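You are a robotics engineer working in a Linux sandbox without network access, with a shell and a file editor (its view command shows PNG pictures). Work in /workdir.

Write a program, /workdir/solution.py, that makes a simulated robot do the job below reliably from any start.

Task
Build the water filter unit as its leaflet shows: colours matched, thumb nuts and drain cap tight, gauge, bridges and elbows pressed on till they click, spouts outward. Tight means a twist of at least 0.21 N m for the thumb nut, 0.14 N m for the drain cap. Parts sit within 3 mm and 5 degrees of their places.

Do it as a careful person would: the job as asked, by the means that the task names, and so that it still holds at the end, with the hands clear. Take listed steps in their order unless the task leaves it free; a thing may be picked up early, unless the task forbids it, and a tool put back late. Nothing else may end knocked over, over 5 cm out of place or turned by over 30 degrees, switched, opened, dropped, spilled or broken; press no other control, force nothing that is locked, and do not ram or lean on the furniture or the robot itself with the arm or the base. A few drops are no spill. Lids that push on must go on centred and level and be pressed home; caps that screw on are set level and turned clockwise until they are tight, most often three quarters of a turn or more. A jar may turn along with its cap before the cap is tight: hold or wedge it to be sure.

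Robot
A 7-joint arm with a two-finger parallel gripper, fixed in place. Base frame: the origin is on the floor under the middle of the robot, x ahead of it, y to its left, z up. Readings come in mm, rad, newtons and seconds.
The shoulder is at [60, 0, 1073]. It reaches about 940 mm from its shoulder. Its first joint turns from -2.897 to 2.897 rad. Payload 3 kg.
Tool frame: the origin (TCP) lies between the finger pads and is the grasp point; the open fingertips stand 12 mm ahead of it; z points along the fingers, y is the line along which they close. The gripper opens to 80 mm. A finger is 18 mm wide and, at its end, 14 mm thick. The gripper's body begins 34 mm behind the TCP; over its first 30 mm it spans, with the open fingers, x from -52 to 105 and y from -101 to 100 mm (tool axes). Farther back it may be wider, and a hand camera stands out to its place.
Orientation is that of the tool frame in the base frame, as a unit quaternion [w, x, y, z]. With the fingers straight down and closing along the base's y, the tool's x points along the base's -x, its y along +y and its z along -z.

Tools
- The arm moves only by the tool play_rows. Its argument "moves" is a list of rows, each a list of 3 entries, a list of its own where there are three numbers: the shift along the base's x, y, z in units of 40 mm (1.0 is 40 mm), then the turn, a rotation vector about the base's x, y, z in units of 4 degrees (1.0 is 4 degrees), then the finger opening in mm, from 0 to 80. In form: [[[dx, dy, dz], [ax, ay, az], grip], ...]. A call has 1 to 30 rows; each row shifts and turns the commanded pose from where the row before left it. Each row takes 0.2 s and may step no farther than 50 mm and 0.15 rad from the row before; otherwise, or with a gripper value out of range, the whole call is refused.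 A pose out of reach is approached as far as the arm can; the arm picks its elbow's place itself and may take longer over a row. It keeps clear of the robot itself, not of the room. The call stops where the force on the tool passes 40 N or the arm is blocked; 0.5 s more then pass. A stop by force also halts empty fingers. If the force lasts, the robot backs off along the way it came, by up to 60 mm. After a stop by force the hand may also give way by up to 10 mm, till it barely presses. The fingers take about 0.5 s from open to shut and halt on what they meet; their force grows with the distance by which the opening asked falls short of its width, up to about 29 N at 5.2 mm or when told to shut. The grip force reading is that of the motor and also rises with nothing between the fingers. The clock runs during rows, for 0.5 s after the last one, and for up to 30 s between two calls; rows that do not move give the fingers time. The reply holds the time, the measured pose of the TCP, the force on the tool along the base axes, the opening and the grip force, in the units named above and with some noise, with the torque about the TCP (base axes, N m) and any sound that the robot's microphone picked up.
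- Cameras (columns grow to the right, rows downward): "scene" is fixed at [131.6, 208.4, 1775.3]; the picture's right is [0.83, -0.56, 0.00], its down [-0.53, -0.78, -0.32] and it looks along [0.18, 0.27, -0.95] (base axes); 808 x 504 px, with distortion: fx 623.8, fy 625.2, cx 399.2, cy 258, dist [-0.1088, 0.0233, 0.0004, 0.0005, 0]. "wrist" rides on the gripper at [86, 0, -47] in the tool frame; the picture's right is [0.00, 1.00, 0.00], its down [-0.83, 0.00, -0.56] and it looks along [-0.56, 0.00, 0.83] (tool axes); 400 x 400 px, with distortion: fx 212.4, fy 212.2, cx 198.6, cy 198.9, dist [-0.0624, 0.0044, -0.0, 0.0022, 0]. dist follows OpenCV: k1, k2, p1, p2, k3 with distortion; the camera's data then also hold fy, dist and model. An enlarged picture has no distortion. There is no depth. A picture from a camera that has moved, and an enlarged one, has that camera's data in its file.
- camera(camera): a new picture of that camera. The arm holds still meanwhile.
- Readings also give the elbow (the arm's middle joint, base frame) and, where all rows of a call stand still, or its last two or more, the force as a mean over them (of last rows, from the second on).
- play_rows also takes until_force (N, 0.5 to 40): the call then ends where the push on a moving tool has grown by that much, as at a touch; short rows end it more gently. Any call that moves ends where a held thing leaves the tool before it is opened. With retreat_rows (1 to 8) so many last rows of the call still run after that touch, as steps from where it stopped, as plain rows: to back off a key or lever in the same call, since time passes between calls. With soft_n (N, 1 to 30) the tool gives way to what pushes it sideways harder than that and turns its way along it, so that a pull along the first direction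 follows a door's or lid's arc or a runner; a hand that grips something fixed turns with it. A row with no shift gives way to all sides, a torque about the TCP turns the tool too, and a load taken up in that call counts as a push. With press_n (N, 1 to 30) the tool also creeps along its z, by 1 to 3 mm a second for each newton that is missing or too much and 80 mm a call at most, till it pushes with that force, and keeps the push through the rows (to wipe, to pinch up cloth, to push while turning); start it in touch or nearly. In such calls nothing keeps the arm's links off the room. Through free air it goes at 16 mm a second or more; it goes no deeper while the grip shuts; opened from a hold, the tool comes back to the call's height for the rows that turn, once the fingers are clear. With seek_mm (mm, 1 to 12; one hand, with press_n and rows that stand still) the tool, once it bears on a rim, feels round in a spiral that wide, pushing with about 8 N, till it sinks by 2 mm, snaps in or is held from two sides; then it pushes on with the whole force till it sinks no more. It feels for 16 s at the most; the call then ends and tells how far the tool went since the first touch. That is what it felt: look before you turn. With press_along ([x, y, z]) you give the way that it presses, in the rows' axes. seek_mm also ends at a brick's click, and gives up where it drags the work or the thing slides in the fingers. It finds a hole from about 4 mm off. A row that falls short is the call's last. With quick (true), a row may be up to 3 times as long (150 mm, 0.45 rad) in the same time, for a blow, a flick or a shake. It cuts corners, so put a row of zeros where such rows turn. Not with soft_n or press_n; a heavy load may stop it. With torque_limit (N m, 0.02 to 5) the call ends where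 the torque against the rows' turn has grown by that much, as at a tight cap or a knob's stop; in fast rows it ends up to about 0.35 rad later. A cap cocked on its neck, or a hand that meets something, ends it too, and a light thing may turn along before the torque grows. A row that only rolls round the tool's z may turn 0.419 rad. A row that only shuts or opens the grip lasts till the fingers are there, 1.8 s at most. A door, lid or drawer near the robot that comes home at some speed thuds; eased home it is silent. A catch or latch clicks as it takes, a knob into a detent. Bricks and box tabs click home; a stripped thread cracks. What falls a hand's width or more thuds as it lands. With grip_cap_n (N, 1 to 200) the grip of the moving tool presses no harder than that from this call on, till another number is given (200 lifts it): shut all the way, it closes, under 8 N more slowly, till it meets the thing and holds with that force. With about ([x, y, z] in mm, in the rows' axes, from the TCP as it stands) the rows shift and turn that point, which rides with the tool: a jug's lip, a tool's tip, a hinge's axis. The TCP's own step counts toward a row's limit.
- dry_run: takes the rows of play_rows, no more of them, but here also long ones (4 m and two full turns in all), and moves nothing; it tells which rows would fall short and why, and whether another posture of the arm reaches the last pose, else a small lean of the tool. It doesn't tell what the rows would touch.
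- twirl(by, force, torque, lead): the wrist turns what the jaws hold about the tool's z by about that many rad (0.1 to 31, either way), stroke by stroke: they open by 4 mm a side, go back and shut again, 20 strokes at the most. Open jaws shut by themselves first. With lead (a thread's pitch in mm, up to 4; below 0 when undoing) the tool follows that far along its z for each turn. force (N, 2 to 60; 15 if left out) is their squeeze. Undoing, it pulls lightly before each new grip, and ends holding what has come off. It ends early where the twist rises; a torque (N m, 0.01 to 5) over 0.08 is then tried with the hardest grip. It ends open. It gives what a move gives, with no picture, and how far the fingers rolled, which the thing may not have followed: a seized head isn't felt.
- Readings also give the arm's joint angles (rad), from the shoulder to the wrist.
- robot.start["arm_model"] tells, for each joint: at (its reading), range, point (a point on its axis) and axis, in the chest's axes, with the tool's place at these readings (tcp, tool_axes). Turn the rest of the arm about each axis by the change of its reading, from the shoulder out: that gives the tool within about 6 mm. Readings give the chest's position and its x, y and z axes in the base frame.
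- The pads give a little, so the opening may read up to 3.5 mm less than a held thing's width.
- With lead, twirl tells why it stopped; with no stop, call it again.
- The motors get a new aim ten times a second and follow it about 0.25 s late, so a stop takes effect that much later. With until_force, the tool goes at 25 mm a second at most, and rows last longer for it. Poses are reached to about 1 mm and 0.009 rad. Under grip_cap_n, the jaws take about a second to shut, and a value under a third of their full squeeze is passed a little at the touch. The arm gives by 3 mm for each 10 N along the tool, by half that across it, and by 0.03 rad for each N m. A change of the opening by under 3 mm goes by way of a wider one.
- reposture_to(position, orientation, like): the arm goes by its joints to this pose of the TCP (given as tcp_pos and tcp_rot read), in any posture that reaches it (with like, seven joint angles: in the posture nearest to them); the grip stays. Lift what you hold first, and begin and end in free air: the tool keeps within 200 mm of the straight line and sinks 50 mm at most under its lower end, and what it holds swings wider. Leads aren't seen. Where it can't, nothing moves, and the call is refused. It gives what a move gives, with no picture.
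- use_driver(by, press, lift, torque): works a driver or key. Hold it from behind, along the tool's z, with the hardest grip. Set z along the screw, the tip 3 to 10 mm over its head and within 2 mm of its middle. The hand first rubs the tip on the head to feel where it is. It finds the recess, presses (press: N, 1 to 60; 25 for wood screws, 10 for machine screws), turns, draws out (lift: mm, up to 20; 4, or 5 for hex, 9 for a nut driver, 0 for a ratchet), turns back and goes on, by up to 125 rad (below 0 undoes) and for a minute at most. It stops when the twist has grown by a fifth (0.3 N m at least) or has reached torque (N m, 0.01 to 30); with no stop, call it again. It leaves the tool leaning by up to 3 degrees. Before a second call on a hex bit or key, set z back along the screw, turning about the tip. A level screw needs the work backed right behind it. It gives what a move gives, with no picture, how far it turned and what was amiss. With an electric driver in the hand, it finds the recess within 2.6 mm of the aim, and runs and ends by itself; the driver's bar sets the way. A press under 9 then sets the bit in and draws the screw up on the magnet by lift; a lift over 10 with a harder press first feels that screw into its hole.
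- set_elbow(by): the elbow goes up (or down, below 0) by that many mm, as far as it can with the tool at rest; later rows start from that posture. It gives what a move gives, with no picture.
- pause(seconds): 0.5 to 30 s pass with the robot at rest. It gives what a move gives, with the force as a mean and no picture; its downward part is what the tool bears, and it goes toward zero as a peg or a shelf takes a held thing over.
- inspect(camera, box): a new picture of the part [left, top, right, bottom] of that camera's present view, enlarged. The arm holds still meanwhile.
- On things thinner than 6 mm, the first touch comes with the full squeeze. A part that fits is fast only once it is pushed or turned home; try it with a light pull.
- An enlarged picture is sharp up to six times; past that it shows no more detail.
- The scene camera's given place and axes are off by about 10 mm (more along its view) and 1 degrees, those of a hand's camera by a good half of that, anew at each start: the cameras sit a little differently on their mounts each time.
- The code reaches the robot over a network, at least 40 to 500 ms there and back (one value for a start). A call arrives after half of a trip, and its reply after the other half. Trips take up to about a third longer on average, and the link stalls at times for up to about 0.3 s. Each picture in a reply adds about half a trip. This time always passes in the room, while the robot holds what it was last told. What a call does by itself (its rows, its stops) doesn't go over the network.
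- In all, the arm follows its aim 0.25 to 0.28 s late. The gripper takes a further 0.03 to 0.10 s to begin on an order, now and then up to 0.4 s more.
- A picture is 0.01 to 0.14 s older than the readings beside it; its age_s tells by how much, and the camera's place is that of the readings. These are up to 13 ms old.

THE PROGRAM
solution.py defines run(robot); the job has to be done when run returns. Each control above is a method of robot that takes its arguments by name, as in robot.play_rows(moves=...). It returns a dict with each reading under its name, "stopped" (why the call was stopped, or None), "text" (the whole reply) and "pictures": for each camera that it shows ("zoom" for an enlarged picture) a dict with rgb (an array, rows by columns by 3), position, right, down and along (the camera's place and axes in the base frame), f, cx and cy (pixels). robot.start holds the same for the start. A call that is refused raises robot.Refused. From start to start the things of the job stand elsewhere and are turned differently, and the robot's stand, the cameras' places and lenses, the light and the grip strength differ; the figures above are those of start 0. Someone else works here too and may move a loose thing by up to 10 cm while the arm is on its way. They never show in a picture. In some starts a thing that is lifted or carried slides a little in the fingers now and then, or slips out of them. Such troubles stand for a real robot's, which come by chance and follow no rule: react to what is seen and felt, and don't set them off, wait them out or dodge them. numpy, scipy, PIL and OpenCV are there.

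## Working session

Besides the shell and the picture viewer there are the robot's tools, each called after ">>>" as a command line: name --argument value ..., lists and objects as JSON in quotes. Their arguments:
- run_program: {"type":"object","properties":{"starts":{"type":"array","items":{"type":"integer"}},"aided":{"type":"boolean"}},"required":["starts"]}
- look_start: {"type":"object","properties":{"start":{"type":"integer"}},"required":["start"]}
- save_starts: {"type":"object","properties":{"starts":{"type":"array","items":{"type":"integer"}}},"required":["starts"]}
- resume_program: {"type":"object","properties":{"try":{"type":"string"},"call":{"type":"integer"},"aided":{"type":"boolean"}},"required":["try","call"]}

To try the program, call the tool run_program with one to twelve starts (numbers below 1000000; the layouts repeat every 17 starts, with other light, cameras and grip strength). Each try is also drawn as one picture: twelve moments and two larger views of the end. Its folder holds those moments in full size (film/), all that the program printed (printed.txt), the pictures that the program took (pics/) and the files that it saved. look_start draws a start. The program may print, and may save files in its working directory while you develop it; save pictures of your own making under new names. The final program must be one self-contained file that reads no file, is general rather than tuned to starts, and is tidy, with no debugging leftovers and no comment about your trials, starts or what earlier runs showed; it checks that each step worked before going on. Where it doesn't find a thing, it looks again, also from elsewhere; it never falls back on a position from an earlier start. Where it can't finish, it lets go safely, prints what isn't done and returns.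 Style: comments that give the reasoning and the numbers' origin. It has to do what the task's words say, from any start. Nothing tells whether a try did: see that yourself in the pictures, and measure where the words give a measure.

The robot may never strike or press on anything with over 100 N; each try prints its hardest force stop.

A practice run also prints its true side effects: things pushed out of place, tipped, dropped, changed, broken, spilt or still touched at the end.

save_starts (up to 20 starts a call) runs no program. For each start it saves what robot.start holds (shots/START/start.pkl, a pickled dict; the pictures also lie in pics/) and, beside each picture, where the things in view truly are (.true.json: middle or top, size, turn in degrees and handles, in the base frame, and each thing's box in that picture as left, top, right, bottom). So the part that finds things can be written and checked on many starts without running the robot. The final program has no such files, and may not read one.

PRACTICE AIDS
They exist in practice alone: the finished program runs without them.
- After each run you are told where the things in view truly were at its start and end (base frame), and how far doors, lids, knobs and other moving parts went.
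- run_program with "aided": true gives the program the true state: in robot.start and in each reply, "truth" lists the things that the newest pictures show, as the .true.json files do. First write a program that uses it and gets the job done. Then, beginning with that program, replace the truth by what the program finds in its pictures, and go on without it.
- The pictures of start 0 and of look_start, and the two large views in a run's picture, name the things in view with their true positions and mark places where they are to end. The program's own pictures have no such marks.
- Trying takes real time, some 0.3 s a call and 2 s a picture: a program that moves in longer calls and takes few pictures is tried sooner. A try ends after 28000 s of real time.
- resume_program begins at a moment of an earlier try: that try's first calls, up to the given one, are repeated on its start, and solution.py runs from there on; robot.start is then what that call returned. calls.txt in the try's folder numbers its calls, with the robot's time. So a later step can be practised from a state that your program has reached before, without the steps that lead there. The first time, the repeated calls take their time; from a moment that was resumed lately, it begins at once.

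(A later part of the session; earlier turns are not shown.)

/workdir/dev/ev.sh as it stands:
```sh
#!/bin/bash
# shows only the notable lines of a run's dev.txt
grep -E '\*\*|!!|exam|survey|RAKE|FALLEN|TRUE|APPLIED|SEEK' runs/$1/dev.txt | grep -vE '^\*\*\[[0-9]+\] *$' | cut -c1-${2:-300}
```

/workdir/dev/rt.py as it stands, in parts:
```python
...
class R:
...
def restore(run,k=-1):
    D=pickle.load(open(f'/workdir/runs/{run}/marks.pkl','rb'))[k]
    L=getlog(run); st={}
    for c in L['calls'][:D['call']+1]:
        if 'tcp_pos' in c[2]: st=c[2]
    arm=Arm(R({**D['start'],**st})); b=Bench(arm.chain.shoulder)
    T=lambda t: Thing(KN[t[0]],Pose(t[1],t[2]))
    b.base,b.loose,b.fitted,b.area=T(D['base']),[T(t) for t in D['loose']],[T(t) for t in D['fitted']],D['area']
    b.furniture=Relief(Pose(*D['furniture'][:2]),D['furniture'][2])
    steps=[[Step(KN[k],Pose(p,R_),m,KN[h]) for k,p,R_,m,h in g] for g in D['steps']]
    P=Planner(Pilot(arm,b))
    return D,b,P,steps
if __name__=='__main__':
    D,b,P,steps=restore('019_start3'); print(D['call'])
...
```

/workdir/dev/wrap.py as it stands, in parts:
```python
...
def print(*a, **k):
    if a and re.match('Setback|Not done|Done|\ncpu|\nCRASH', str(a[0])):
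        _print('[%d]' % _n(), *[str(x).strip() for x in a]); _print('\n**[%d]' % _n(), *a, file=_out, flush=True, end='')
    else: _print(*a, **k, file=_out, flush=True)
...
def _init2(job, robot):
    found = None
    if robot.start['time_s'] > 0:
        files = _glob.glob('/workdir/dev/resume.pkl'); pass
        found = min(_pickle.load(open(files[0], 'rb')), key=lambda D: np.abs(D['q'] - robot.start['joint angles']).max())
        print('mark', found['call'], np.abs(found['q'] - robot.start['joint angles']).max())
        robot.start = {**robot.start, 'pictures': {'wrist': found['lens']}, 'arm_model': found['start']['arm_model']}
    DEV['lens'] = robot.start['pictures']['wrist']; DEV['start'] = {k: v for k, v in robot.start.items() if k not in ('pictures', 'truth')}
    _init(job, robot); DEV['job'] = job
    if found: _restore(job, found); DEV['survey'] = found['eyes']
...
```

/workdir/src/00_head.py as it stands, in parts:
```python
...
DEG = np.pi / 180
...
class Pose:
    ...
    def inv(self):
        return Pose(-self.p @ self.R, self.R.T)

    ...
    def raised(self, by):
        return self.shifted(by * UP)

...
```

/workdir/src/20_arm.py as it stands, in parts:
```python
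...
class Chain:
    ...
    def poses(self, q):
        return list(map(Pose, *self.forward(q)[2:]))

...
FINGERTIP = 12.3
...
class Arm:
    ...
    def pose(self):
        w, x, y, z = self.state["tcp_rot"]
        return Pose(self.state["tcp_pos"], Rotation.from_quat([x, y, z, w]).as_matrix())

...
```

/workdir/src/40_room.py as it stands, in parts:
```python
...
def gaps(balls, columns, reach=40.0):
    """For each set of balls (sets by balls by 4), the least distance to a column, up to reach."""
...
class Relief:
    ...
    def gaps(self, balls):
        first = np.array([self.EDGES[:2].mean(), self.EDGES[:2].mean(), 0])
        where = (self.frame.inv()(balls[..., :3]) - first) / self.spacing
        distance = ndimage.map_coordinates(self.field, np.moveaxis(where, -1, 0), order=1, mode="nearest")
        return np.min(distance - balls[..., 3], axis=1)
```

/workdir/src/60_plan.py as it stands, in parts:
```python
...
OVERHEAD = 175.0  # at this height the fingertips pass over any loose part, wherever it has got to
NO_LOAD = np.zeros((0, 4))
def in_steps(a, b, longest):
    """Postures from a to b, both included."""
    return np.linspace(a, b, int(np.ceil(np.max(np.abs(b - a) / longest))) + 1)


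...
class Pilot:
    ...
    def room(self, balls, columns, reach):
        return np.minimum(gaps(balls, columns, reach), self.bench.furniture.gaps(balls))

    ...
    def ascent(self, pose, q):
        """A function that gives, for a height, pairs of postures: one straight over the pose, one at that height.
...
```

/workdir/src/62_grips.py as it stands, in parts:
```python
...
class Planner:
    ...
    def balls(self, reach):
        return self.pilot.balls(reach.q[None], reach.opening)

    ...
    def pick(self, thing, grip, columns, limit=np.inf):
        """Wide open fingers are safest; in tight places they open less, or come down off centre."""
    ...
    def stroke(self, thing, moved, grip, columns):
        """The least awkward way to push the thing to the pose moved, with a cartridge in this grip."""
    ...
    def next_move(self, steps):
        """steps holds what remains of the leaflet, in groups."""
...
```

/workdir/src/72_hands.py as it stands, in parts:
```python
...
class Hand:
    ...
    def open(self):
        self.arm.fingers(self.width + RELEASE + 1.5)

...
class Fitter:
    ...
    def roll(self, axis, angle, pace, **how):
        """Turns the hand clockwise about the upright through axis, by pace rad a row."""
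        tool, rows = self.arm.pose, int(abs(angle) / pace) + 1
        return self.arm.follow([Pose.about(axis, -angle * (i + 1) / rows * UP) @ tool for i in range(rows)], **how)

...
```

View /workdir/runs/031_start18/film.png

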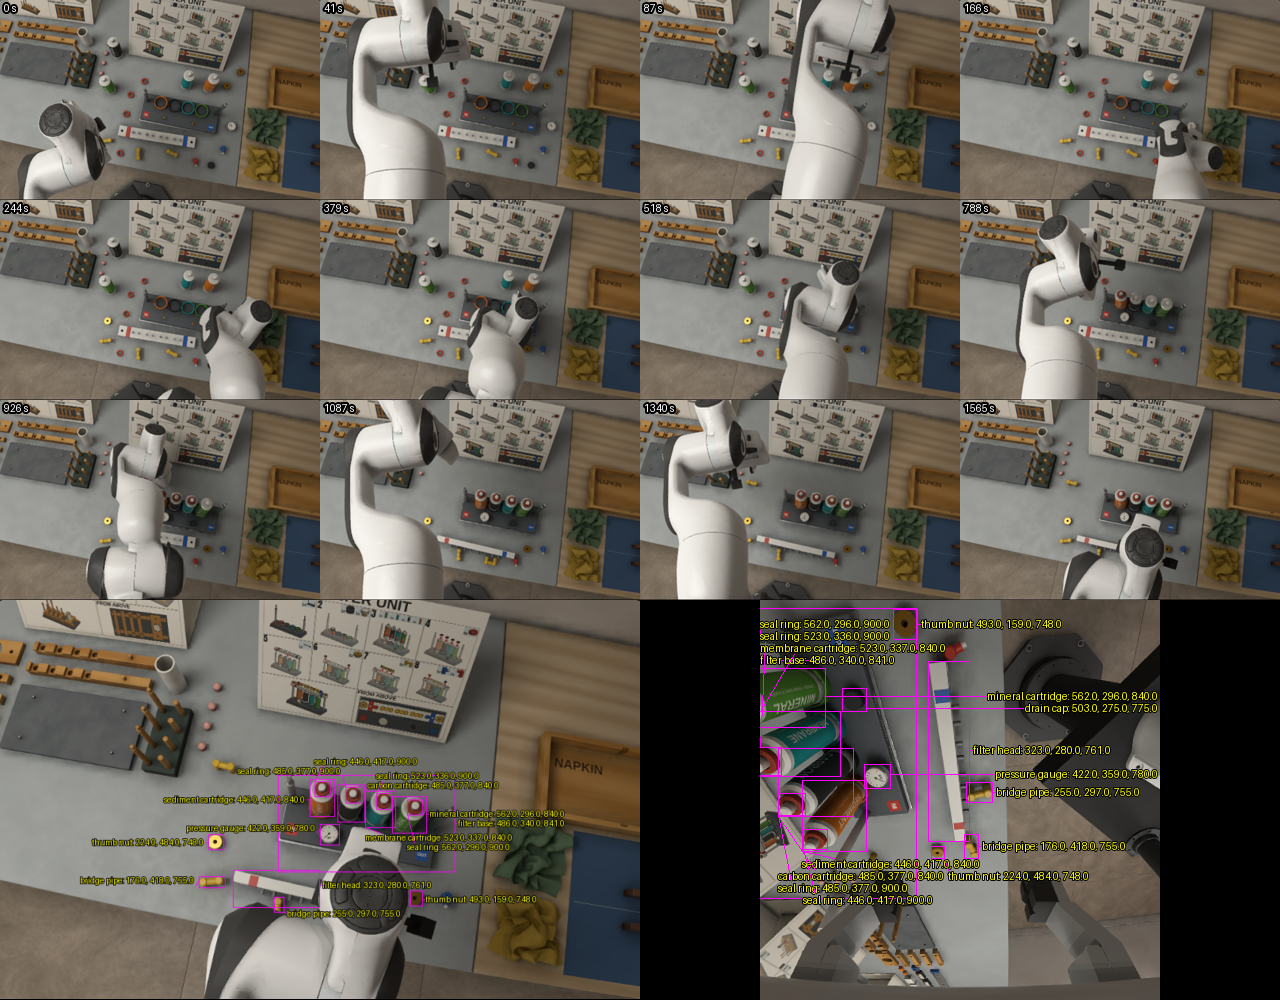

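```bash
cd /workdir && for s in 11 17 24 26 20 15; do echo "== $s"; dev/ev.sh 031_start$s 380 | head -40; done
```

```text
== 11
#105 drain cap(-96,164)>(-135,-180) c1.3 L30 s0.4 pin(-1.1,-1.4)0.69 hold-skip !![128 play_r] heard: thud stopped in row 4: the held thing left the tool; the commanded pose is now the measured one
**[128] Setback: something was in the way base(-0.1,0.3)0.92
  #156 exam drain cap(-147,-193,9) t0 -> (-147,-193,11) t0 m1.07 sc0.89 new0.89 YES TRUE(-0.4,0.3,-1.7) t180
#156 survey 3 ['drain cap'] -> []
#175 orange cartridge(131,109)>(45,-195) c0.4 L0 s0.0 pin(0.0,-0.4)0.88 !![190 play_r] stopped in row 6: the held thing left the tool; the commanded pose is now the measured one
**[190] Setback: stopped on the way up base(0.2,-0.5)0.92
  #215 exam orange cartridge(129,113,74) t0 -> (130,113,74) t0 m1.36 sc0.98 new0.98 YES TRUE(-0.1,-0.4,-0.5) t0
#215 survey 3 ['orange cartridge'] -> []
#270 gauge(205,-157) c0.1 L10 s0.0 pin(-0.3,-0.0)0.70 hold(-0.0,-0.1,-1.0)0.82 aim(0.1,-0.2)0.90 SEEK end(0.6,-0.5,0.0)
#301 drain cap(-147,-193) c0.8 L0 s0.0 pin(-0.1,0.2)0.80 hold(-1.1,-0.1,1.1)0.58 TRUE(0.5,-0.3,-1.6) t180 aim(1.2,0.4)0.84 SEEK SEEK hold(-0.3,0.4,0.2)0.56 TRUE(0.3,-0.1,-1.2) t177
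**[332] Setback: the drain cap didn't find its seat
#333 drain cap(-147,-192)>(195,-165) c0.3 L0 s0.0 hold(-0.4,-1.1,0.1)0.52 TRUE(0.2,-0.2,-1.5) t177 base(-0.2,0.3)0.92
#372 drain cap(195,-165) c1.3 L0 s0.0 pin(-2.8,0.3)0.87 hold(-0.2,-0.4,0.9)0.66 TRUE(-2.3,-0.9,-0.4) t180 aim(1.3,-0.1)0.84 SEEK SEEK hold(-0.2,-0.4,0.5)0.66 TRUE(-2.6,-1.2,0.3) t180
**[402] Setback: the drain cap didn't find its seat
#403 drain cap(193,-167)>(193,-167) c0.4 L0 s0.0 !![405 repost] heard: thud stopped: the held thing left the tool; the commanded pose is now the measured one the held thing left the tool; the commanded pose is now the measured one
**[405] Setback: stopped on the way base(0.1,-0.1)0.92
  #433 exam drain cap(169,-161,9) t0 -> (168,-162,9) t180 m1.09 sc0.88 new0.88 YES TRUE(0.6,-0.2,-0.1) t180
#433 survey 3 ['drain cap'] -> []
#433 drain cap FALLEN(168,-162)>(-141,-186) c4.5 L30 s0.0 pin(0.4,-0.5)0.85 hold-skip
  #483 exam drain cap(-138,-177,14) t90 -> (-138,-177,14) t90 m1.19 sc0.83 new0.83 YES TRUE(-0.5,0.1,0.3) t90
#483 survey 3 ['drain cap'] -> []
#483 drain cap FALLEN(-145,-183)>(-139,-184) c2.0 L0 s0.0 pin(-0.0,-0.1,-0.7)0.72 hold-skip
  #531 exam drain cap(-144,-182,9) t0 -> (-144,-182,9) t0 m1.18 sc0.91 new0.91 YES TRUE(0.2,-0.1,-0.1) t0
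  #541 exam bridge(-16,-192,15) t0 -> (-15,-191,15) t0 m1.36 sc0.95 new0.95 YES TRUE(63.1,45.4,1.9) t0
#541 survey 3 ['drain cap'] -> []
#1297 blue elbow(226,-29) c0.4 L0 s0.4 pin(1.3,-0.1,-1.4)0.88 !![1315 repost] heard: thud stopped: the held thing left the tool; the commanded pose is now the measured one the held thing left the tool; the commanded pose is now the measured one
**[1315] Setback: stopped on the way base(0.1,0.4)0.92
  #1342 exam blue elbow(336,-36,8) t90 -> (335,-27,14) t139 m1.21 sc0.97 new0.97 YES TRUE(-103.4,171.1,180.1) t0
#1342 survey 3 ['blue elbow'] -> []
#1342 blue elbow FALLEN(345,-29)>(-306,-16) c3.1 L50 s0.0 pin(-0.2,0.1)0.74 hold(-0.0,1.2,0.0)0.25
  #1390 exam blue elbow(-315,-30,7) t90 -> (-318,-29,7) t90 m1.32 sc0.95 new0.95 YES TRUE(204.9,-124.4,92.4) t0
#1390 survey 3 ['blue elbow'] -> []
#1390 blue elbow FALLEN(-310,-15)>(96,-208) c1.5 L20 s0.0 pin(0.8,-0.2)0.78
**[1404] Setback: no clear way there
#1405 blue elbow FALLEN(-309,-14)>(-309,-14) c0.1 L20 s0.0 hold(-0.2,-0.9,0.3)0.68 base(-0.3,-0.1)0.92
  #1443 exam blue elbow(-317,-29,7) t90 -> (-317,-29,7) t90 m1.34 sc0.95 new0.95 YES TRUE(204.3,-123.8,92.4) t0
#1443 survey 3 ['blue elbow'] -> []
#1443 blue elbow FALLEN(-309,-15)>(105,-201) c1.5 L20 s0.0 pin(0.7,0.2,-0.3)0.79 hold-skip
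  #1490 exam blue elbow(101,-208,15) t0 -> (101,-208,15) t0 m1.36 sc0.90 new0.90 YES TRUE(91.9,156.0,19.9) t0
#1490 survey 3 ['blue elbow'] -> []
== 17
**[114] Setback: the bridge isn't where it was base(0.3,0.0)0.92
  #141 exam bridge(-18,101,15) t0 -> (-18,101,15) t0 m1.30 sc0.91 new0.91 YES TRUE(-0.3,-0.4,-0.2) t0
#141 survey 3 ['bridge'] -> []
#167 thumb nut(94,122)>(-165,-195) c0.4 L20 s0.0 pin(-1.3,-0.6)0.79 hold(1.7,11.4,-0.2)0.74*APPLIED TRUE(-1.0,-2.0,3.0) t3
#455 teal cartridge(231,53) c0.0 L10 s0.0 pin(-0.8,-1.3)0.77 !![472 play_r] stopped in row 8: the held thing left the tool; the commanded pose is now the measured one
**[472] Setback: stopped on the way up base(0.1,-0.0)0.92
  #498 exam teal cartridge(193,-38,22) t90 -> (193,-43,22) t90 m1.29 sc0.91 new0.91 YES TRUE(-0.5,-0.7,-0.3) t90
  #508 exam bridge(145,-106,15) t0 -> (145,-106,15) t0 m1.37 sc0.96 new0.96 YES TRUE(78.2,6.2,6.8) t90
#508 survey 3 ['teal cartridge'] -> []
#508 teal cartridge FALLEN(202,31)>(251,-185) c2.2 L20 s-0.4 pin(-0.0,-0.0)0.88 hold-skip
  #559 exam teal cartridge(250,-182,74) t0 -> (251,-182,74) t0 m1.30 sc0.88 new0.88 YES TRUE(-0.8,-0.3,-0.5) t0
#559 survey 3 ['teal cartridge'] -> []
#559 teal cartridge(251,-182) c0.1 L10 s0.0 pin(0.1,-0.3)0.82 hold(0.2,9.3,-1.1)0.83*APPLIED aim(0.0,0.0)0.50 SEEK end(1.5,-1.3,-0.0) ver(0.0,-0.1,0.5)0.81
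#730 seal ring(-215,6) c0.1 L0 s0.0 pin(-0.7,-0.1)0.90 hold(0.1,3.9,-0.2)0.90*APPLIED aim(0.2,-0.1)0.81 end(-0.3,0.7,0.6) ver(-0.6,-0.1,0.7)0.91
#842 thumb nut(244,-81) c0.0 L0 s0.0 pin(-1.6,-2.6)0.88 hold(-0.1,0.8,0.7)0.88 aim(0.4,0.9)0.65 SEEK T(1,15,12,24,26,39)True end(0.9,-0.2,1.4) base(-0.3,0.6)0.92
#935 thumb nut(-164,-195) c0.2 L0 s0.0 pin(-1.2,-1.4)0.90 hold(-0.3,0.7,0.6)0.88 aim(-0.7,-0.0)0.62 SEEK T(3,8,13,14,18,16,10,5,-2,7,24,30,28,33)True end(2.0,-1.7,1.0) base(0.4,-0.5)0.92
#1068 bridge(89,165) c0.0 L10 s0.0 pin(0.6,0.5,0.5)0.83 hold(-0.2,0.3,-0.2)0.80 aim(0.2,0.9)0.71 SEEK end(-0.5,-0.4,-0.0)
#1177 red elbow(104,-204) c0.3 L10 s0.0 pin(-0.7,0.6,-1.7)0.87 hold(0.1,-0.0,-0.5,0.2)0.90 aim(-0.6,1.6)0.72 SEEK end(1.6,0.1,-0.4) align(-1.4,-0.2,0.5)0.89 base(-0.1,0.3)0.92
**[1222] Done: the filter unit is built.
== 24
#244 black cartridge(-30,118)>(225,120) c0.3 L0 s0.0 pin(0.5,-0.9)0.85 !![262 repost] heard: thud stopped: the held thing left the tool; the commanded pose is now the measured one the held thing left the tool; the commanded pose is now the measured one
**[262] Setback: stopped on the way base(0.1,0.0)0.92
  #288 exam black cartridge(326,107,22) t90 -> (330,108,22) t90 m1.10 sc0.52 new0.47 YES TRUE(0.5,0.2,0.1) t90
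  #298 exam blue elbow(268,71,8) t90 -> (269,71,7) t90 m1.24 sc0.93 new0.93 YES TRUE(-38.5,-19.0,0.8) t0
#298 survey 3 ['black cartridge'] -> []
#367 black cartridge FALLEN(256,118)>(-259,207) c3.7 L0 s0.0 pin(0.0,0.4)0.85 pin(0.4,0.6)0.86 hold(0.3,-0.3,0.4)0.64
  #405 exam black cartridge(-75,503,22) t90 -> (-75,503,74) t0 m0.25 sc0.00 new0.00 no TRUE(-378.4,-144.1,-52.1) t90
  #406 exam black cartridge(-86,466,48) t90 -> (-86,439,74) t0 m0.22 sc0.00 new-0.00 no TRUE(-325.8,-106.3,-52.1) t90
  #407 exam black cartridge(-142,355,48) t90 -> (-138,385,22) t90 m0.58 sc0.60 new0.60 no TRUE(-250.7,-104.2,0.1) t90
#407 survey 3 ['black cartridge'] -> ['black cartridge']
  #442 exam black cartridge(-243,139,22) t90 -> (-243,135,22) t90 m0.99 sc0.34 new0.34 YES TRUE(-0.3,-0.3,0.1) t90
#442 survey 8 ['black cartridge'] -> []
#442 black cartridge FALLEN(-261,207)>(42,129) c0.6 L20 s-0.8 pin(0.7,0.3)0.90 hold-skip
  #495 exam black cartridge(41,131,74) t0 -> (42,130,74) t0 m1.22 sc0.75 new0.75 YES TRUE(-0.2,0.2,-0.1) t0
#495 survey 3 ['black cartridge'] -> []
#495 green cartridge(-315,-104)>(-315,-104) c0.0 L0 s0.0 RAKE seal ring(-138,124)>(-210,144) c0.3 L0 slant0 pin(-0.2,-0.5)0.73 hold(0.3,-0.9,-0.4)0.74 hold(-0.0,-0.2,-0.2)0.62
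  #554 exam seal ring(-207,149,4) t0 -> (-208,149,4) t0 m1.39 sc0.98 new0.98 YES TRUE(0.1,-0.0,0.3) t0
#554 survey 3 ['seal ring'] -> []
#586 blue elbow FALLEN(273,87)>(201,-82) c3.1 L10 s0.4 pin(1.1,1.0)0.75 hold-skip
  #637 exam blue elbow(202,-76,15) t180 -> (201,-76,15) t0 m1.31 sc0.93 new0.93 YES TRUE(112.7,37.4,-6.8) t0
#637 survey 3 ['blue elbow'] -> []
#976 seal ring(-208,149) c0.3 L20 s0.0 pin(-0.3,0.4)0.91 hold(-0.4,1.0,0.5)0.74 TRUE(-0.6,-0.5,0.1) t4 aim(-0.1,0.1)0.82 end(-0.3,0.6,0.0) ver(0.4,-0.5,0.7)0.91
#1324 bridge(-236,-161) c0.0 L0 s0.0 pin(0.0,0.1,0.5)0.79 hold(-0.0,-0.5,0.1)0.44 aim(-0.4,0.7)0.64 SEEK end(-0.7,-0.5,-0.3)
#1356 bridge(-151,-171) c0.0 L10 s0.0 pin(0.3,0.5,-0.4)0.79 hold(-0.1,1.0,-0.3)0.35 TRUE(0.9,-0.6,0.4) t6 aim(-0.4,0.8)0.82 SEEK end(-0.5,-0.3,-1.1) base(-0.0,0.1)0.92
#1432 red elbow(-195,-88) c0.6 L10 s0.0 pin(-0.1,0.4,0.5)0.87 hold(0.2,-0.1,0.3)0.53 aim(-1.0,1.3)0.62 SEEK end(0.4,-0.8,-0.5) align(-0.1,0.1,-0.6)0.80 base(-0.1,0.2)0.92
**[1475] Done: the filter unit is built.
== 26
#197 teal cartridge(59,-209)>(59,-209) c0.0 L30 s0.0 RAKE thumb nut(212,150)>(140,170) c0.9 L30 slant0 pin(0.2,0.8)0.78
**[213] Setback: no clear way there
#244 black cartridge(-314,10)>(-314,10) c0.0 L20 s0.0 RAKE thumb nut(212,150)>(140,170) c0.9 L20 slant0 pin(0.6,-0.7)0.85
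**[259] Setback: no clear way there
#286 green cartridge(-225,56)>(-225,56) c0.0 L0 s0.0 RAKE thumb nut(212,150)>(139,170) c1.1 L15 slant15 pin(-0.7,-0.6)0.83 hold-skip hold(0.0,-0.2,-0.1)0.88
  #342 exam thumb nut(142,169,7) t180 -> (140,167,8) t0 m1.31 sc0.96 new0.96 YES TRUE(0.1,0.7,1.0) t0
#342 survey 3 ['thumb nut'] -> []
#615 green cartridge(-225,57) c0.3 L0 s0.0 pin(-0.3,0.1)0.81 hold(0.7,3.2,0.1)0.86*APPLIED aim(0.2,-0.1)0.81 end(0.2,-0.0,-0.2) ver(0.5,-0.0,0.7)0.80
#1098 bridge(185,-206) c0.0 L0 s0.0 pin(0.3,0.7)0.85 hold(-0.0,-1.4,0.2)0.38 TRUE(-0.5,-0.7,1.8) t6 aim(0.0,1.1)0.62 SEEK end(-0.1,0.7,-1.3)
#1134 bridge(-239,-29) c0.1 L0 s0.0 pin(-0.4,0.3)0.81 hold(0.4,-0.4,-0.8)0.76 aim(0.1,1.2)0.68 SEEK end(-1.1,-0.1,-0.0) base(-0.0,0.1)0.92
#1176 blue elbow(255,-88) c0.0 L10 s0.0 pin(-0.5,0.3,0.5)0.88 hold(-0.1,-0.3,-0.4,0.4)0.86 aim(0.8,0.4)0.68 SEEK end(-1.7,-0.2,-0.2) align(-1.1,-0.2,-0.4)0.74
**[1254] Done: the filter unit is built.
== 20
#130 gauge(214,126) c0.6 L40 s0.0 pin(-0.4,-0.8)0.78 hold-skip aim(-0.3,1.4)0.68 SEEK end(1.4,-0.6,0.1)
#428 orange cartridge(28,153) c0.5 L0 s0.0 pin(-2.4,-1.6)0.87 hold(0.5,8.4,-0.2)0.88*APPLIED aim(0.7,-0.1)0.87 end(0.0,0.1,0.4) ver(-0.2,0.1,0.7)0.89 base(-0.2,0.0)0.93
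#761 thumb nut(-60,-195) c0.2 L0 s0.0 pin(0.2,0.1)0.91 !![778 play_r] stopped in row 6: the held thing left the tool; the commanded pose is now the measured one
**[778] Setback: stopped on the way up base(-0.0,0.3)0.92
  #807 exam thumb nut(-60,-196,8) t0 -> (-60,-196,8) t0 m1.26 sc0.94 new0.94 YES TRUE(0.1,-0.2,1.0) t0
#807 survey 3 ['thumb nut'] -> []
#935 bridge(-133,-202) c0.0 L10 s0.0 pin(0.7,0.1,0.7)0.85 hold(-0.2,-0.2,0.2)0.37 TRUE(-0.2,-1.1,1.0) t6 aim(0.4,0.3)0.64 end(-0.9,0.3,-1.5)
#1044 red elbow(4,-216) c0.4 L10 s0.0 pin(1.0,1.1,-2.1)0.90 hold(-0.6,0.1,-0.1)0.83 aim(-0.1,1.0)0.58 SEEK end(0.8,-0.3,-0.1) align(-0.1,0.0)0.81 base(0.0,0.2)0.93
**[1098] Done: the filter unit is built.
== 15
#162 orange cartridge(-75,124)>(-75,124) c0.0 L20 s0.0 RAKE blue elbow(245,94)>(261,21) c1.0 L35 slant15 pin(0.5,0.1)0.85 hold(0.6,-0.6,-0.0)0.89 hold(0.5,-1.0,-0.1)0.90
  #221 exam blue elbow(274,38,15) t0 -> (275,38,15) t0 m1.37 sc0.95 new0.95 YES TRUE(-57.9,-59.0,-6.8) t0
#221 survey 3 ['blue elbow'] -> []
#250 drain cap(137,-187) c0.6 L0 s0.0 pin(-1.4,0.5)0.92 hold(-0.2,-0.4,0.7)0.63 TRUE(-0.7,-2.3,0.5) t0 aim(0.8,0.9)0.85 T(-4,11,14,14,16,14)False T(-14,19,20,30,23)True end(0.9,0.6,2.0) base(-0.2,-0.5)0.93
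#917 bridge(-244,-108) c0.0 L0 s0.0 pin(0.2,2.6,0.3)0.90 hold(0.2,-0.4,-0.1)0.44 aim(-0.2,0.4)0.61 SEEK end(-0.9,-0.3,-0.8)
#949 bridge(283,-209) c0.1 L10 s0.0 pin(-1.0,0.4)0.92 hold(0.1,-0.6,-0.0)0.44 aim(-0.2,0.4)0.68 SEEK end(-0.3,-0.2,-0.6) base(-0.1,0.2)0.93
#993 red elbow(218,-214) c0.0 L0 s0.0 pin(-0.7,-1.5,-9.8)0.93 hold(0.3,-0.2,-0.3,-0.4)0.91 aim(-0.3,-0.3)0.71 SEEK end(2.3,-0.1,-0.0) align(-1.6,0.0)0.86
#1026 blue elbow(273,31) c0.9 L10 s0.8 pin(-0.5,-0.9)0.77 hold(-0.2,-0.4,-0.3,-0.1)0.71 aim(0.9,0.0)0.65 SEEK end(-1.0,-0.2,-0.1) align(-1.1,0.2,-0.5)0.64 base(0.1,-0.2)0.93
**[1074] Done: the filter unit is built.
```

```bash
cd /workdir && export OMP_NUM_THREADS=1 && cat > dev/q1.py <<'E'
exec(open('/workdir/dev/rt.py').read())
import time
run,call=sys.argv[1],int(sys.argv[2])
M=pickle.load(open(f'/workdir/runs/{run}/marks.pkl','rb')); k=[m['call'] for m in M].index(call)
D,b,P,steps=restore(run,k); t=time.time(); m=P.next_move(steps); pi=P.pilot; Bi=b.base.pose.inv(); print('%.0fs'%(time.time()-t),m.thing.kind.name,m.cost,bool(m.stroke))
goal=m.pick if len(sys.argv)<4 else m.stroke.start if m.stroke else m.place
print('tool',Bi(goal.tool.p),goal.tool.p,180-goal.tool.tilt/DEG,goal.q,'arm',pi.arm.q)
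load=NO_LOAD
if len(sys.argv)>3:
    load=np.insert(m.grip.pose.inv()(m.thing.kind.corners),3,2,1)
    tool=m.pick.tool.raised(10); pi.arm.state={**pi.arm.state,'tcp_pos':tool.p,'tcp_rot':np.roll(Rotation.from_matrix(tool.R).as_quat(),1),'joint angles':m.pick.q,'width':m.grip.width}
lowest=np.min(load[:,:3]@goal.tool.R[2],initial=-FINGERTIP); over=max(50,b.level+OVERHEAD-goal.tool.p[2]-lowest)
start,columns,end=pi.arm.pose,b.columns([m.thing] if len(load) else []),goal.tool.p[2]+over
ups,downs=pi.ascent(start,pi.arm.q),pi.ascent(goal.tool,goal.q)
for h in np.arange(min(start.p[2],end),b.level+540,40):
    U,Dn=ups(h),downs(max(h,end)); print('%.0f'%(h-b.level),len(U),len(Dn),end=' ')
    for up,down in itertools.product(U,Dn):
        ends=list(itertools.pairwise(up+down[::-1])); legs=[pi.balls(in_steps(a,c,[.017,.023,.03,.023,.03,.03,.04]),pi.arm.width,load) for a,c in ends]
        print('| low %.0f'%((legs[1][...,2]-legs[1][...,3]).min()-b.level),[int(pi.room(l,columns,40).min()) for l in legs],end=' ')
    print()
print('top of straight rise',Bi(pi.chain.poses(downs(b.level+500)[0][0][None])[0].p) if downs(b.level+500) else None)
E
python3 dev/q1.py 031_start10 325; python3 dev/q1.py 031_start26 197 x;  python3 dev/q1.py 031_start11 1390 x
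```

```text
119
thumb nut [794.1  313.88 760.19] [0.34 1.29 0.   0.81 0.41 1.02 1.52] [ 428.6  587.1 1110.8] [ 1.12  0.39 -0.14  1.46  0.05  1.21  0.02]
160 [ True  True] -15.544696807861328 [-9.78 40.  ] 139.92363785352575 [0.33 1.02 0.   0.95 0.38 1.14 1.57]
180 [ True  True] -8.233634948730469 [ 0.62 40.  ] 160.3972263698398 [0.33 0.99 0.   0.94 0.38 1.17 1.59]
200 [ True  True] 1.6026110649108887 [ 1.6 40. ] 180.9049120412883 [0.33 0.98 0.   0.93 0.37 1.21 1.6 ]
220 [ True  True] 7.662637710571289 [ 7.66 40.  ] 201.4080470781406 [0.33 0.96 0.   0.9  0.37 1.24 1.61]
240 [ True  True] 25.4075870513916 [25.41 40.  ] 221.9257596176575 [0.33 0.95 0.   0.87 0.36 1.28 1.63]
260 [ True  True] 40.0 [40. 40.] 242.49286127305936 [0.33 0.95 0.   0.83 0.36 1.33 1.64]
280 [ True  True] 40.0 [40. 40.] 263.1224367772113 [0.32 0.95 0.   0.77 0.35 1.38 1.66]
300 [ True  True] 40.0 [40. 40.] 284.04974999934325 [0.32 0.97 0.   0.68 0.35 1.44 1.68]
320 [ True False] 40.0 [40. 40.] 287.00977407917867 [0.32 1.04 0.   0.55 0.35 1.54 1.71]
340 [ True False] 40.0 [40. 40.] 327.21975698172673 [0.32 0.97 0.   0.57 0.34 1.55 1.71]
360 [ True False] 40.0 [40. 40.] 347.21975698172673 [0.32 0.87 0.   0.69 0.34 1.55 1.71]
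380 [ True False] 25.87751579284668 [40. 40.] 172.66758809784892 [0.31 1.16 0.   0.55 0.35 1.79 1.79]
400 [ True False] 20.61811637878418 [40. 40.] 164.17215409854737 [0.3  1.17 0.   0.55 0.36 1.88 1.82]
420 [ True False] 19.7797908782959 [40. 40.] 171.0543096000074 [0.3  1.15 0.   0.55 0.39 2.05 1.89]
440 [ True False] -35.03327178955078 [ 40.   -20.05] -3.2513126145890965 [0.25 1.47 0.   0.55 0.64 2.52 1.93]
460 [ True False] -47.0 [ 40. -47.] -28.583345802475833 [0.18 1.63 0.   0.55 1.18 2.73 1.93]
480 [ True False] -42.84356927871704 [ 40.   -42.84] -6.843569195551595 [0.14 1.63 0.   0.55 1.63 2.68 1.93]
500 [ True False] -39.54500389099121 [ 40.   -39.55] -3.1772577987849218 [0.12 1.63 0.   0.55 1.84 2.54 1.93]
48s teal cartridge 1.8281112759779123 False
tool [217.27 247.31 124.  ] [917.62 245.64 863.72] 29.999999975298493 [ 0.26  1.35  0.    0.58  0.2   0.71 -0.38] arm [ 0.24  0.3  -0.04  2.51  0.56  0.6   0.49]
53 1 3 | low 40 [12, -30, -8] | low 40 [12, -26, -10] | low 40 [12, -35, -9] 
93 1 3 | low 80 [35, -26, -8] | low 80 [35, -23, -10] | low 80 [35, -32, -9] 
133 1 3 | low 120 [40, -11, -8] | low 120 [40, -11, -10] | low 120 [40, -10, -9] 
173 1 3 | low 160 [40, -6, -8] | low 160 [40, -7, -10] | low 160 [40, -6, -9] 
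213 1 3 | low 197 [40, 14, -8] | low 197 [40, 17, -8] | low 197 [40, 17, -8] 
253 1 3 | low 237 [40, 40, -8] | low 237 [40, 40, -8] | low 237 [40, 40, -8] 
293 1 3 | low 277 [40, 40, -8] | low 277 [40, 40, -8] | low 277 [40, 40, -8] 
333 1 3 | low 317 [40, 40, -8] | low 317 [40, 40, -9] | low 317 [40, 40, -9] 
373 1 3 | low 357 [40, 40, -8] | low 357 [40, 40, -8] | low 357 [40, 40, -8] 
413 1 3 | low 397 [40, 40, -8] | low 397 [40, 40, -8] | low 397 [40, 40, -8] 
453 1 3 | low 437 [40, 40, -8] | low 437 [40, 40, -8] | low 437 [40, 40, -8] 
493 1 3 | low 477 [40, 40, -8] | low 477 [40, 40, -8] | low 477 [40, 40, -8] 
533 1 3 | low 517 [40, 40, -8] | low 517 [40, 40, -8] | low 517 [40, 40, -8] 
top of straight rise [217.2  247.16 124.01]
119
thumb nut [794.1  313.88 760.19] [0.34 1.29 0.   0.81 0.41 1.02 1.52] [ 428.6  587.1 1110.8] [ 1.12  0.39 -0.14  1.46  0.05  1.21  0.02]
160 [ True  True] -15.544696807861328 [-9.78 40.  ] 139.92363785352575 [0.33 1.02 0.   0.95 0.38 1.14 1.57]
180 [ True  True] -8.233634948730469 [ 0.62 40.  ] 160.3972263698398 [0.33 0.99 0.   0.94 0.38 1.17 1.59]
200 [ True  True] 1.6026110649108887 [ 1.6 40. ] 180.9049120412883 [0.33 0.98 0.   0.93 0.37 1.21 1.6 ]
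220 [ True  True] 7.662637710571289 [ 7.66 40.  ] 201.4080470781406 [0.33 0.96 0.   0.9  0.37 1.24 1.61]
240 [ True  True] 25.4075870513916 [25.41 40.  ] 221.9257596176575 [0.33 0.95 0.   0.87 0.36 1.28 1.63]
260 [ True  True] 40.0 [40. 40.] 242.49286127305936 [0.33 0.95 0.   0.83 0.36 1.33 1.64]
280 [ True  True] 40.0 [40. 40.] 263.1224367772113 [0.32 0.95 0.   0.77 0.35 1.38 1.66]
300 [ True  True] 40.0 [40. 40.] 284.04974999934325 [0.32 0.97 0.   0.68 0.35 1.44 1.68]
320 [ True False] 40.0 [40. 40.] 287.00977407917867 [0.32 1.04 0.   0.55 0.35 1.54 1.71]
340 [ True False] 40.0 [40. 40.] 327.21975698172673 [0.32 0.97 0.   0.57 0.34 1.55 1.71]
360 [ True False] 40.0 [40. 40.] 347.21975698172673 [0.32 0.87 0.   0.69 0.34 1.55 1.71]
380 [ True False] 25.87751579284668 [40. 40.] 172.66758809784892 [0.31 1.16 0.   0.55 0.35 1.79 1.79]
400 [ True False] 20.61811637878418 [40. 40.] 164.17215409854737 [0.3  1.17 0.   0.55 0.36 1.88 1.82]
420 [ True False] 19.7797908782959 [40. 40.] 171.0543096000074 [0.3  1.15 0.   0.55 0.39 2.05 1.89]
440 [ True False] -35.03327178955078 [ 40.   -20.05] -3.2513126145890965 [0.25 1.47 0.   0.55 0.64 2.52 1.93]
460 [ True False] -47.0 [ 40. -47.] -28.583345802475833 [0.18 1.63 0.   0.55 1.18 2.73 1.93]
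480 [ True False] -42.84356927871704 [ 40.   -42.84] -6.843569195551595 [0.14 1.63 0.   0.55 1.63 2.68 1.93]
500 [ True False] -39.54500389099121 [ 40.   -39.55] -3.1772577987849218 [0.12 1.63 0.   0.55 1.84 2.54 1.93]
22s teal cartridge 0.0 True
tool [254.2  138.98 120.  ] [882.87 282.96 859.54] 29.999999975298493 [ 0.28  1.29  0.    0.66  0.48  0.86 -1.02] arm [ 0.7   0.42 -0.02  2.43  0.01  0.3  -0.29]
127 1 3 | low -2 [40, -8, 4] | low -2 [40, -8, 3] | low -2 [40, -7, 5] 
167 1 3 | low 48 [40, -7, 4] | low 48 [40, -6, 3] | low 48 [40, -8, 5] 
207 1 3 | low 88 [40, -7, 4] | low 88 [40, -7, 3] | low 88 [40, -6, 5] 
247 1 3 | low 128 [40, -5, 4] | low 128 [40, -4, 3] | low 128 [40, -3, 5] 
287 1 3 | low 168 [40, 15, 4] | low 168 [40, 18, 3] | low 168 [40, 22, 5] 
327 1 3 | low 208 [40, 40, 4] | low 208 [40, 40, 3] | low 208 [40, 40, 5] 
367 1 3 | low 248 [40, 40, 4] | low 248 [40, 40, 3] | low 248 [40, 40, 5] 
407 1 3 | low 288 [40, 40, 5] | low 288 [40, 40, 3] | low 288 [40, 40, 5] 
447 1 3 | low 328 [40, 40, 4] | low 328 [40, 40, 3] | low 328 [40, 40, 5] 
487 1 3 | low 368 [40, 40, 4] | low 368 [40, 40, 1] | low 368 [40, 40, 5] 
527 1 2 | low 408 [40, 40, 4] | low 408 [40, 40, 1] 
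top of straight rise [254.18 138.96 120.  ]
119
thumb nut [794.1  313.88 760.19] [0.34 1.29 0.   0.81 0.41 1.02 1.52] [ 428.6  587.1 1110.8] [ 1.12  0.39 -0.14  1.46  0.05  1.21  0.02]
160 [ True  True] -15.544696807861328 [-9.78 40.  ] 139.92363785352575 [0.33 1.02 0.   0.95 0.38 1.14 1.57]
180 [ True  True] -8.233634948730469 [ 0.62 40.  ] 160.3972263698398 [0.33 0.99 0.   0.94 0.38 1.17 1.59]
200 [ True  True] 1.6026110649108887 [ 1.6 40. ] 180.9049120412883 [0.33 0.98 0.   0.93 0.37 1.21 1.6 ]
220 [ True  True] 7.662637710571289 [ 7.66 40.  ] 201.4080470781406 [0.33 0.96 0.   0.9  0.37 1.24 1.61]
240 [ True  True] 25.4075870513916 [25.41 40.  ] 221.9257596176575 [0.33 0.95 0.   0.87 0.36 1.28 1.63]
260 [ True  True] 40.0 [40. 40.] 242.49286127305936 [0.33 0.95 0.   0.83 0.36 1.33 1.64]
280 [ True  True] 40.0 [40. 40.] 263.1224367772113 [0.32 0.95 0.   0.77 0.35 1.38 1.66]
300 [ True  True] 40.0 [40. 40.] 284.04974999934325 [0.32 0.97 0.   0.68 0.35 1.44 1.68]
320 [ True False] 40.0 [40. 40.] 287.00977407917867 [0.32 1.04 0.   0.55 0.35 1.54 1.71]
340 [ True False] 40.0 [40. 40.] 327.21975698172673 [0.32 0.97 0.   0.57 0.34 1.55 1.71]
360 [ True False] 40.0 [40. 40.] 347.21975698172673 [0.32 0.87 0.   0.69 0.34 1.55 1.71]
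380 [ True False] 25.87751579284668 [40. 40.] 172.66758809784892 [0.31 1.16 0.   0.55 0.35 1.79 1.79]
400 [ True False] 20.61811637878418 [40. 40.] 164.17215409854737 [0.3  1.17 0.   0.55 0.36 1.88 1.82]
420 [ True False] 19.7797908782959 [40. 40.] 171.0543096000074 [0.3  1.15 0.   0.55 0.39 2.05 1.89]
440 [ True False] -35.03327178955078 [ 40.   -20.05] -3.2513126145890965 [0.25 1.47 0.   0.55 0.64 2.52 1.93]
460 [ True False] -47.0 [ 40. -47.] -28.583345802475833 [0.18 1.63 0.   0.55 1.18 2.73 1.93]
480 [ True False] -42.84356927871704 [ 40.   -42.84] -6.843569195551595 [0.14 1.63 0.   0.55 1.63 2.68 1.93]
500 [ True False] -39.54500389099121 [ 40.   -39.55] -3.1772577987849218 [0.12 1.63 0.   0.55 1.84 2.54 1.93]
3s blue elbow 1.4927090649144414 False
tool [ 100.17 -215.     24.33] [240.48 271.38 764.48] 55.000000024554 [ 1.35  0.37  0.    2.76 -1.79  0.96 -0.01] arm [ 1.42  0.52  0.01  1.62 -0.    1.   -1.52]
26 1 1 | low -2 [40, -7, -27] 
66 1 1 | low 48 [40, -7, -27] 
106 1 1 | low 88 [40, -7, -27] 
146 1 1 | low 128 [40, -7, -27] 
186 1 1 | low 168 [40, -7, -27] 
226 1 1 | low 200 [40, -5, -27] 
266 1 1 | low 240 [40, -8, -27] 
306 1 1 | low 280 [40, -11, -27] 
346 1 3 | low 320 [40, -1, -27] | low 320 [40, 12, -27] | low 320 [40, -5, -28] 
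386 1 3 | low 360 [40, 26, -27] | low 360 [40, 38, -27] | low 360 [40, 22, -27] 
426 1 3 | low 400 [40, 40, -27] | low 400 [40, 40, -27] | low 400 [40, 40, -27] 
466 1 3 | low 440 [40, 40, -27] | low 440 [40, 40, -27] | low 440 [40, 40, -27] 
506 1 3 | low 480 [40, 40, -27] | low 480 [40, 40, -27] | low 480 [40, 40, -27] 
top of straight rise [ 100.17 -215.    164.33]
```

```bash
cd /workdir && export OMP_NUM_THREADS=1 && python3 - <<'E'
s=open('dev/rt.py').read(); open('dev/rt.py','w').write(s[:s.index("if __name__")])
E
cat >> dev/q1.py <<'E'
for h in range(0,200,20):
    q=downs(goal.tool.p[2]+h)[0][0]; B=pi.balls(q[None],pi.arm.width,load)[0]; g=gaps(B[:,None],columns); i=g.argmin()
    j=np.argmin([gaps(B[None,i:i+1],c[None])[0] for c in columns])
    print(h,q,'%.0f'%g.min(),i,len(B),Bi(B[i,:3]),B[i,3],j,Bi([*columns[j,:2],columns[j,6]]),b.furniture.gaps(B[None]))
E
python3 dev/q1.py 031_start11 1390 x | tail -11; grep -n "teal" runs/029_start10/dev.txt | cut -c1-200 | head
```

```text
top of straight rise [ 100.17 -215.    164.33]
0 [ 1.35  0.37  0.    2.76 -1.79  0.96 -0.01] 38 315 324 [  70.3  -356.5   214.28] 52.0 0 [ 158.41 -535.68  392.65] [219.63]
20 [ 1.34  0.28 -0.    2.8  -1.76  0.95 -0.07] 32 315 324 [  71.69 -361.93  230.33] 52.0 0 [ 158.41 -535.68  392.65] [220.5]
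40 [ 1.34  0.19 -0.    2.84 -1.72  0.94 -0.13] 25 316 324 [  74.43 -371.09  295.62] 50.0 0 [ 158.41 -535.68  392.65] [223.13]
60 [ 1.34  0.1  -0.    2.87 -1.68  0.93 -0.2 ] 15 317 324 [  77.42 -382.25  360.27] 48.0 0 [ 158.41 -535.68  392.65] [227.46]
80 [ 1.34  0.01 -0.    2.9  -1.64  0.92 -0.28] 4 317 324 [  81.15 -393.82  373.45] 48.0 0 [ 158.41 -535.68  392.65] [233.4]
100 [ 1.34 -0.08 -0.    2.93 -1.59  0.92 -0.36] -9 317 324 [  84.5  -405.82  385.43] 48.0 0 [ 158.41 -535.68  392.65] [240.84]
120 [ 1.34 -0.17 -0.01  2.95 -1.54  0.92 -0.45] -20 317 324 [  87.35 -417.99  396.22] 48.0 0 [ 158.41 -535.68  392.65] [249.56]
140 [ 1.34 -0.26 -0.01  2.97 -1.49  0.93 -0.53] -27 317 324 [  89.61 -430.02  405.89] 48.0 0 [ 158.41 -535.68  392.65] [259.13]
160 [ 1.34 -0.26 -0.01  2.97 -1.49  0.93 -0.53] -27 317 324 [  89.61 -430.02  405.89] 48.0 0 [ 158.41 -535.68  392.65] [259.13]
180 [ 1.34 -0.26 -0.01  2.97 -1.49  0.93 -0.53] -27 317 324 [  89.61 -430.02  405.89] 48.0 0 [ 158.41 -535.68  392.65] [259.13]
3:#104 teal cartridge(219,252)>(-120,-195) c1.8 L30 s0.0 pin(0.5,-2.0)0.82 hold(0.5,-1.0,0.0)0.94
23:#651 teal cartridge(-119,-195) c0.3 L0 s0.0 pin(-0.2,-0.2)0.84 hold(0.2,-0.8,-0.1)0.90 aim(0.7,-1.1)0.89 end(0.9,0.1,-0.4) ver(0.3,1.2,1.0)0.88
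```

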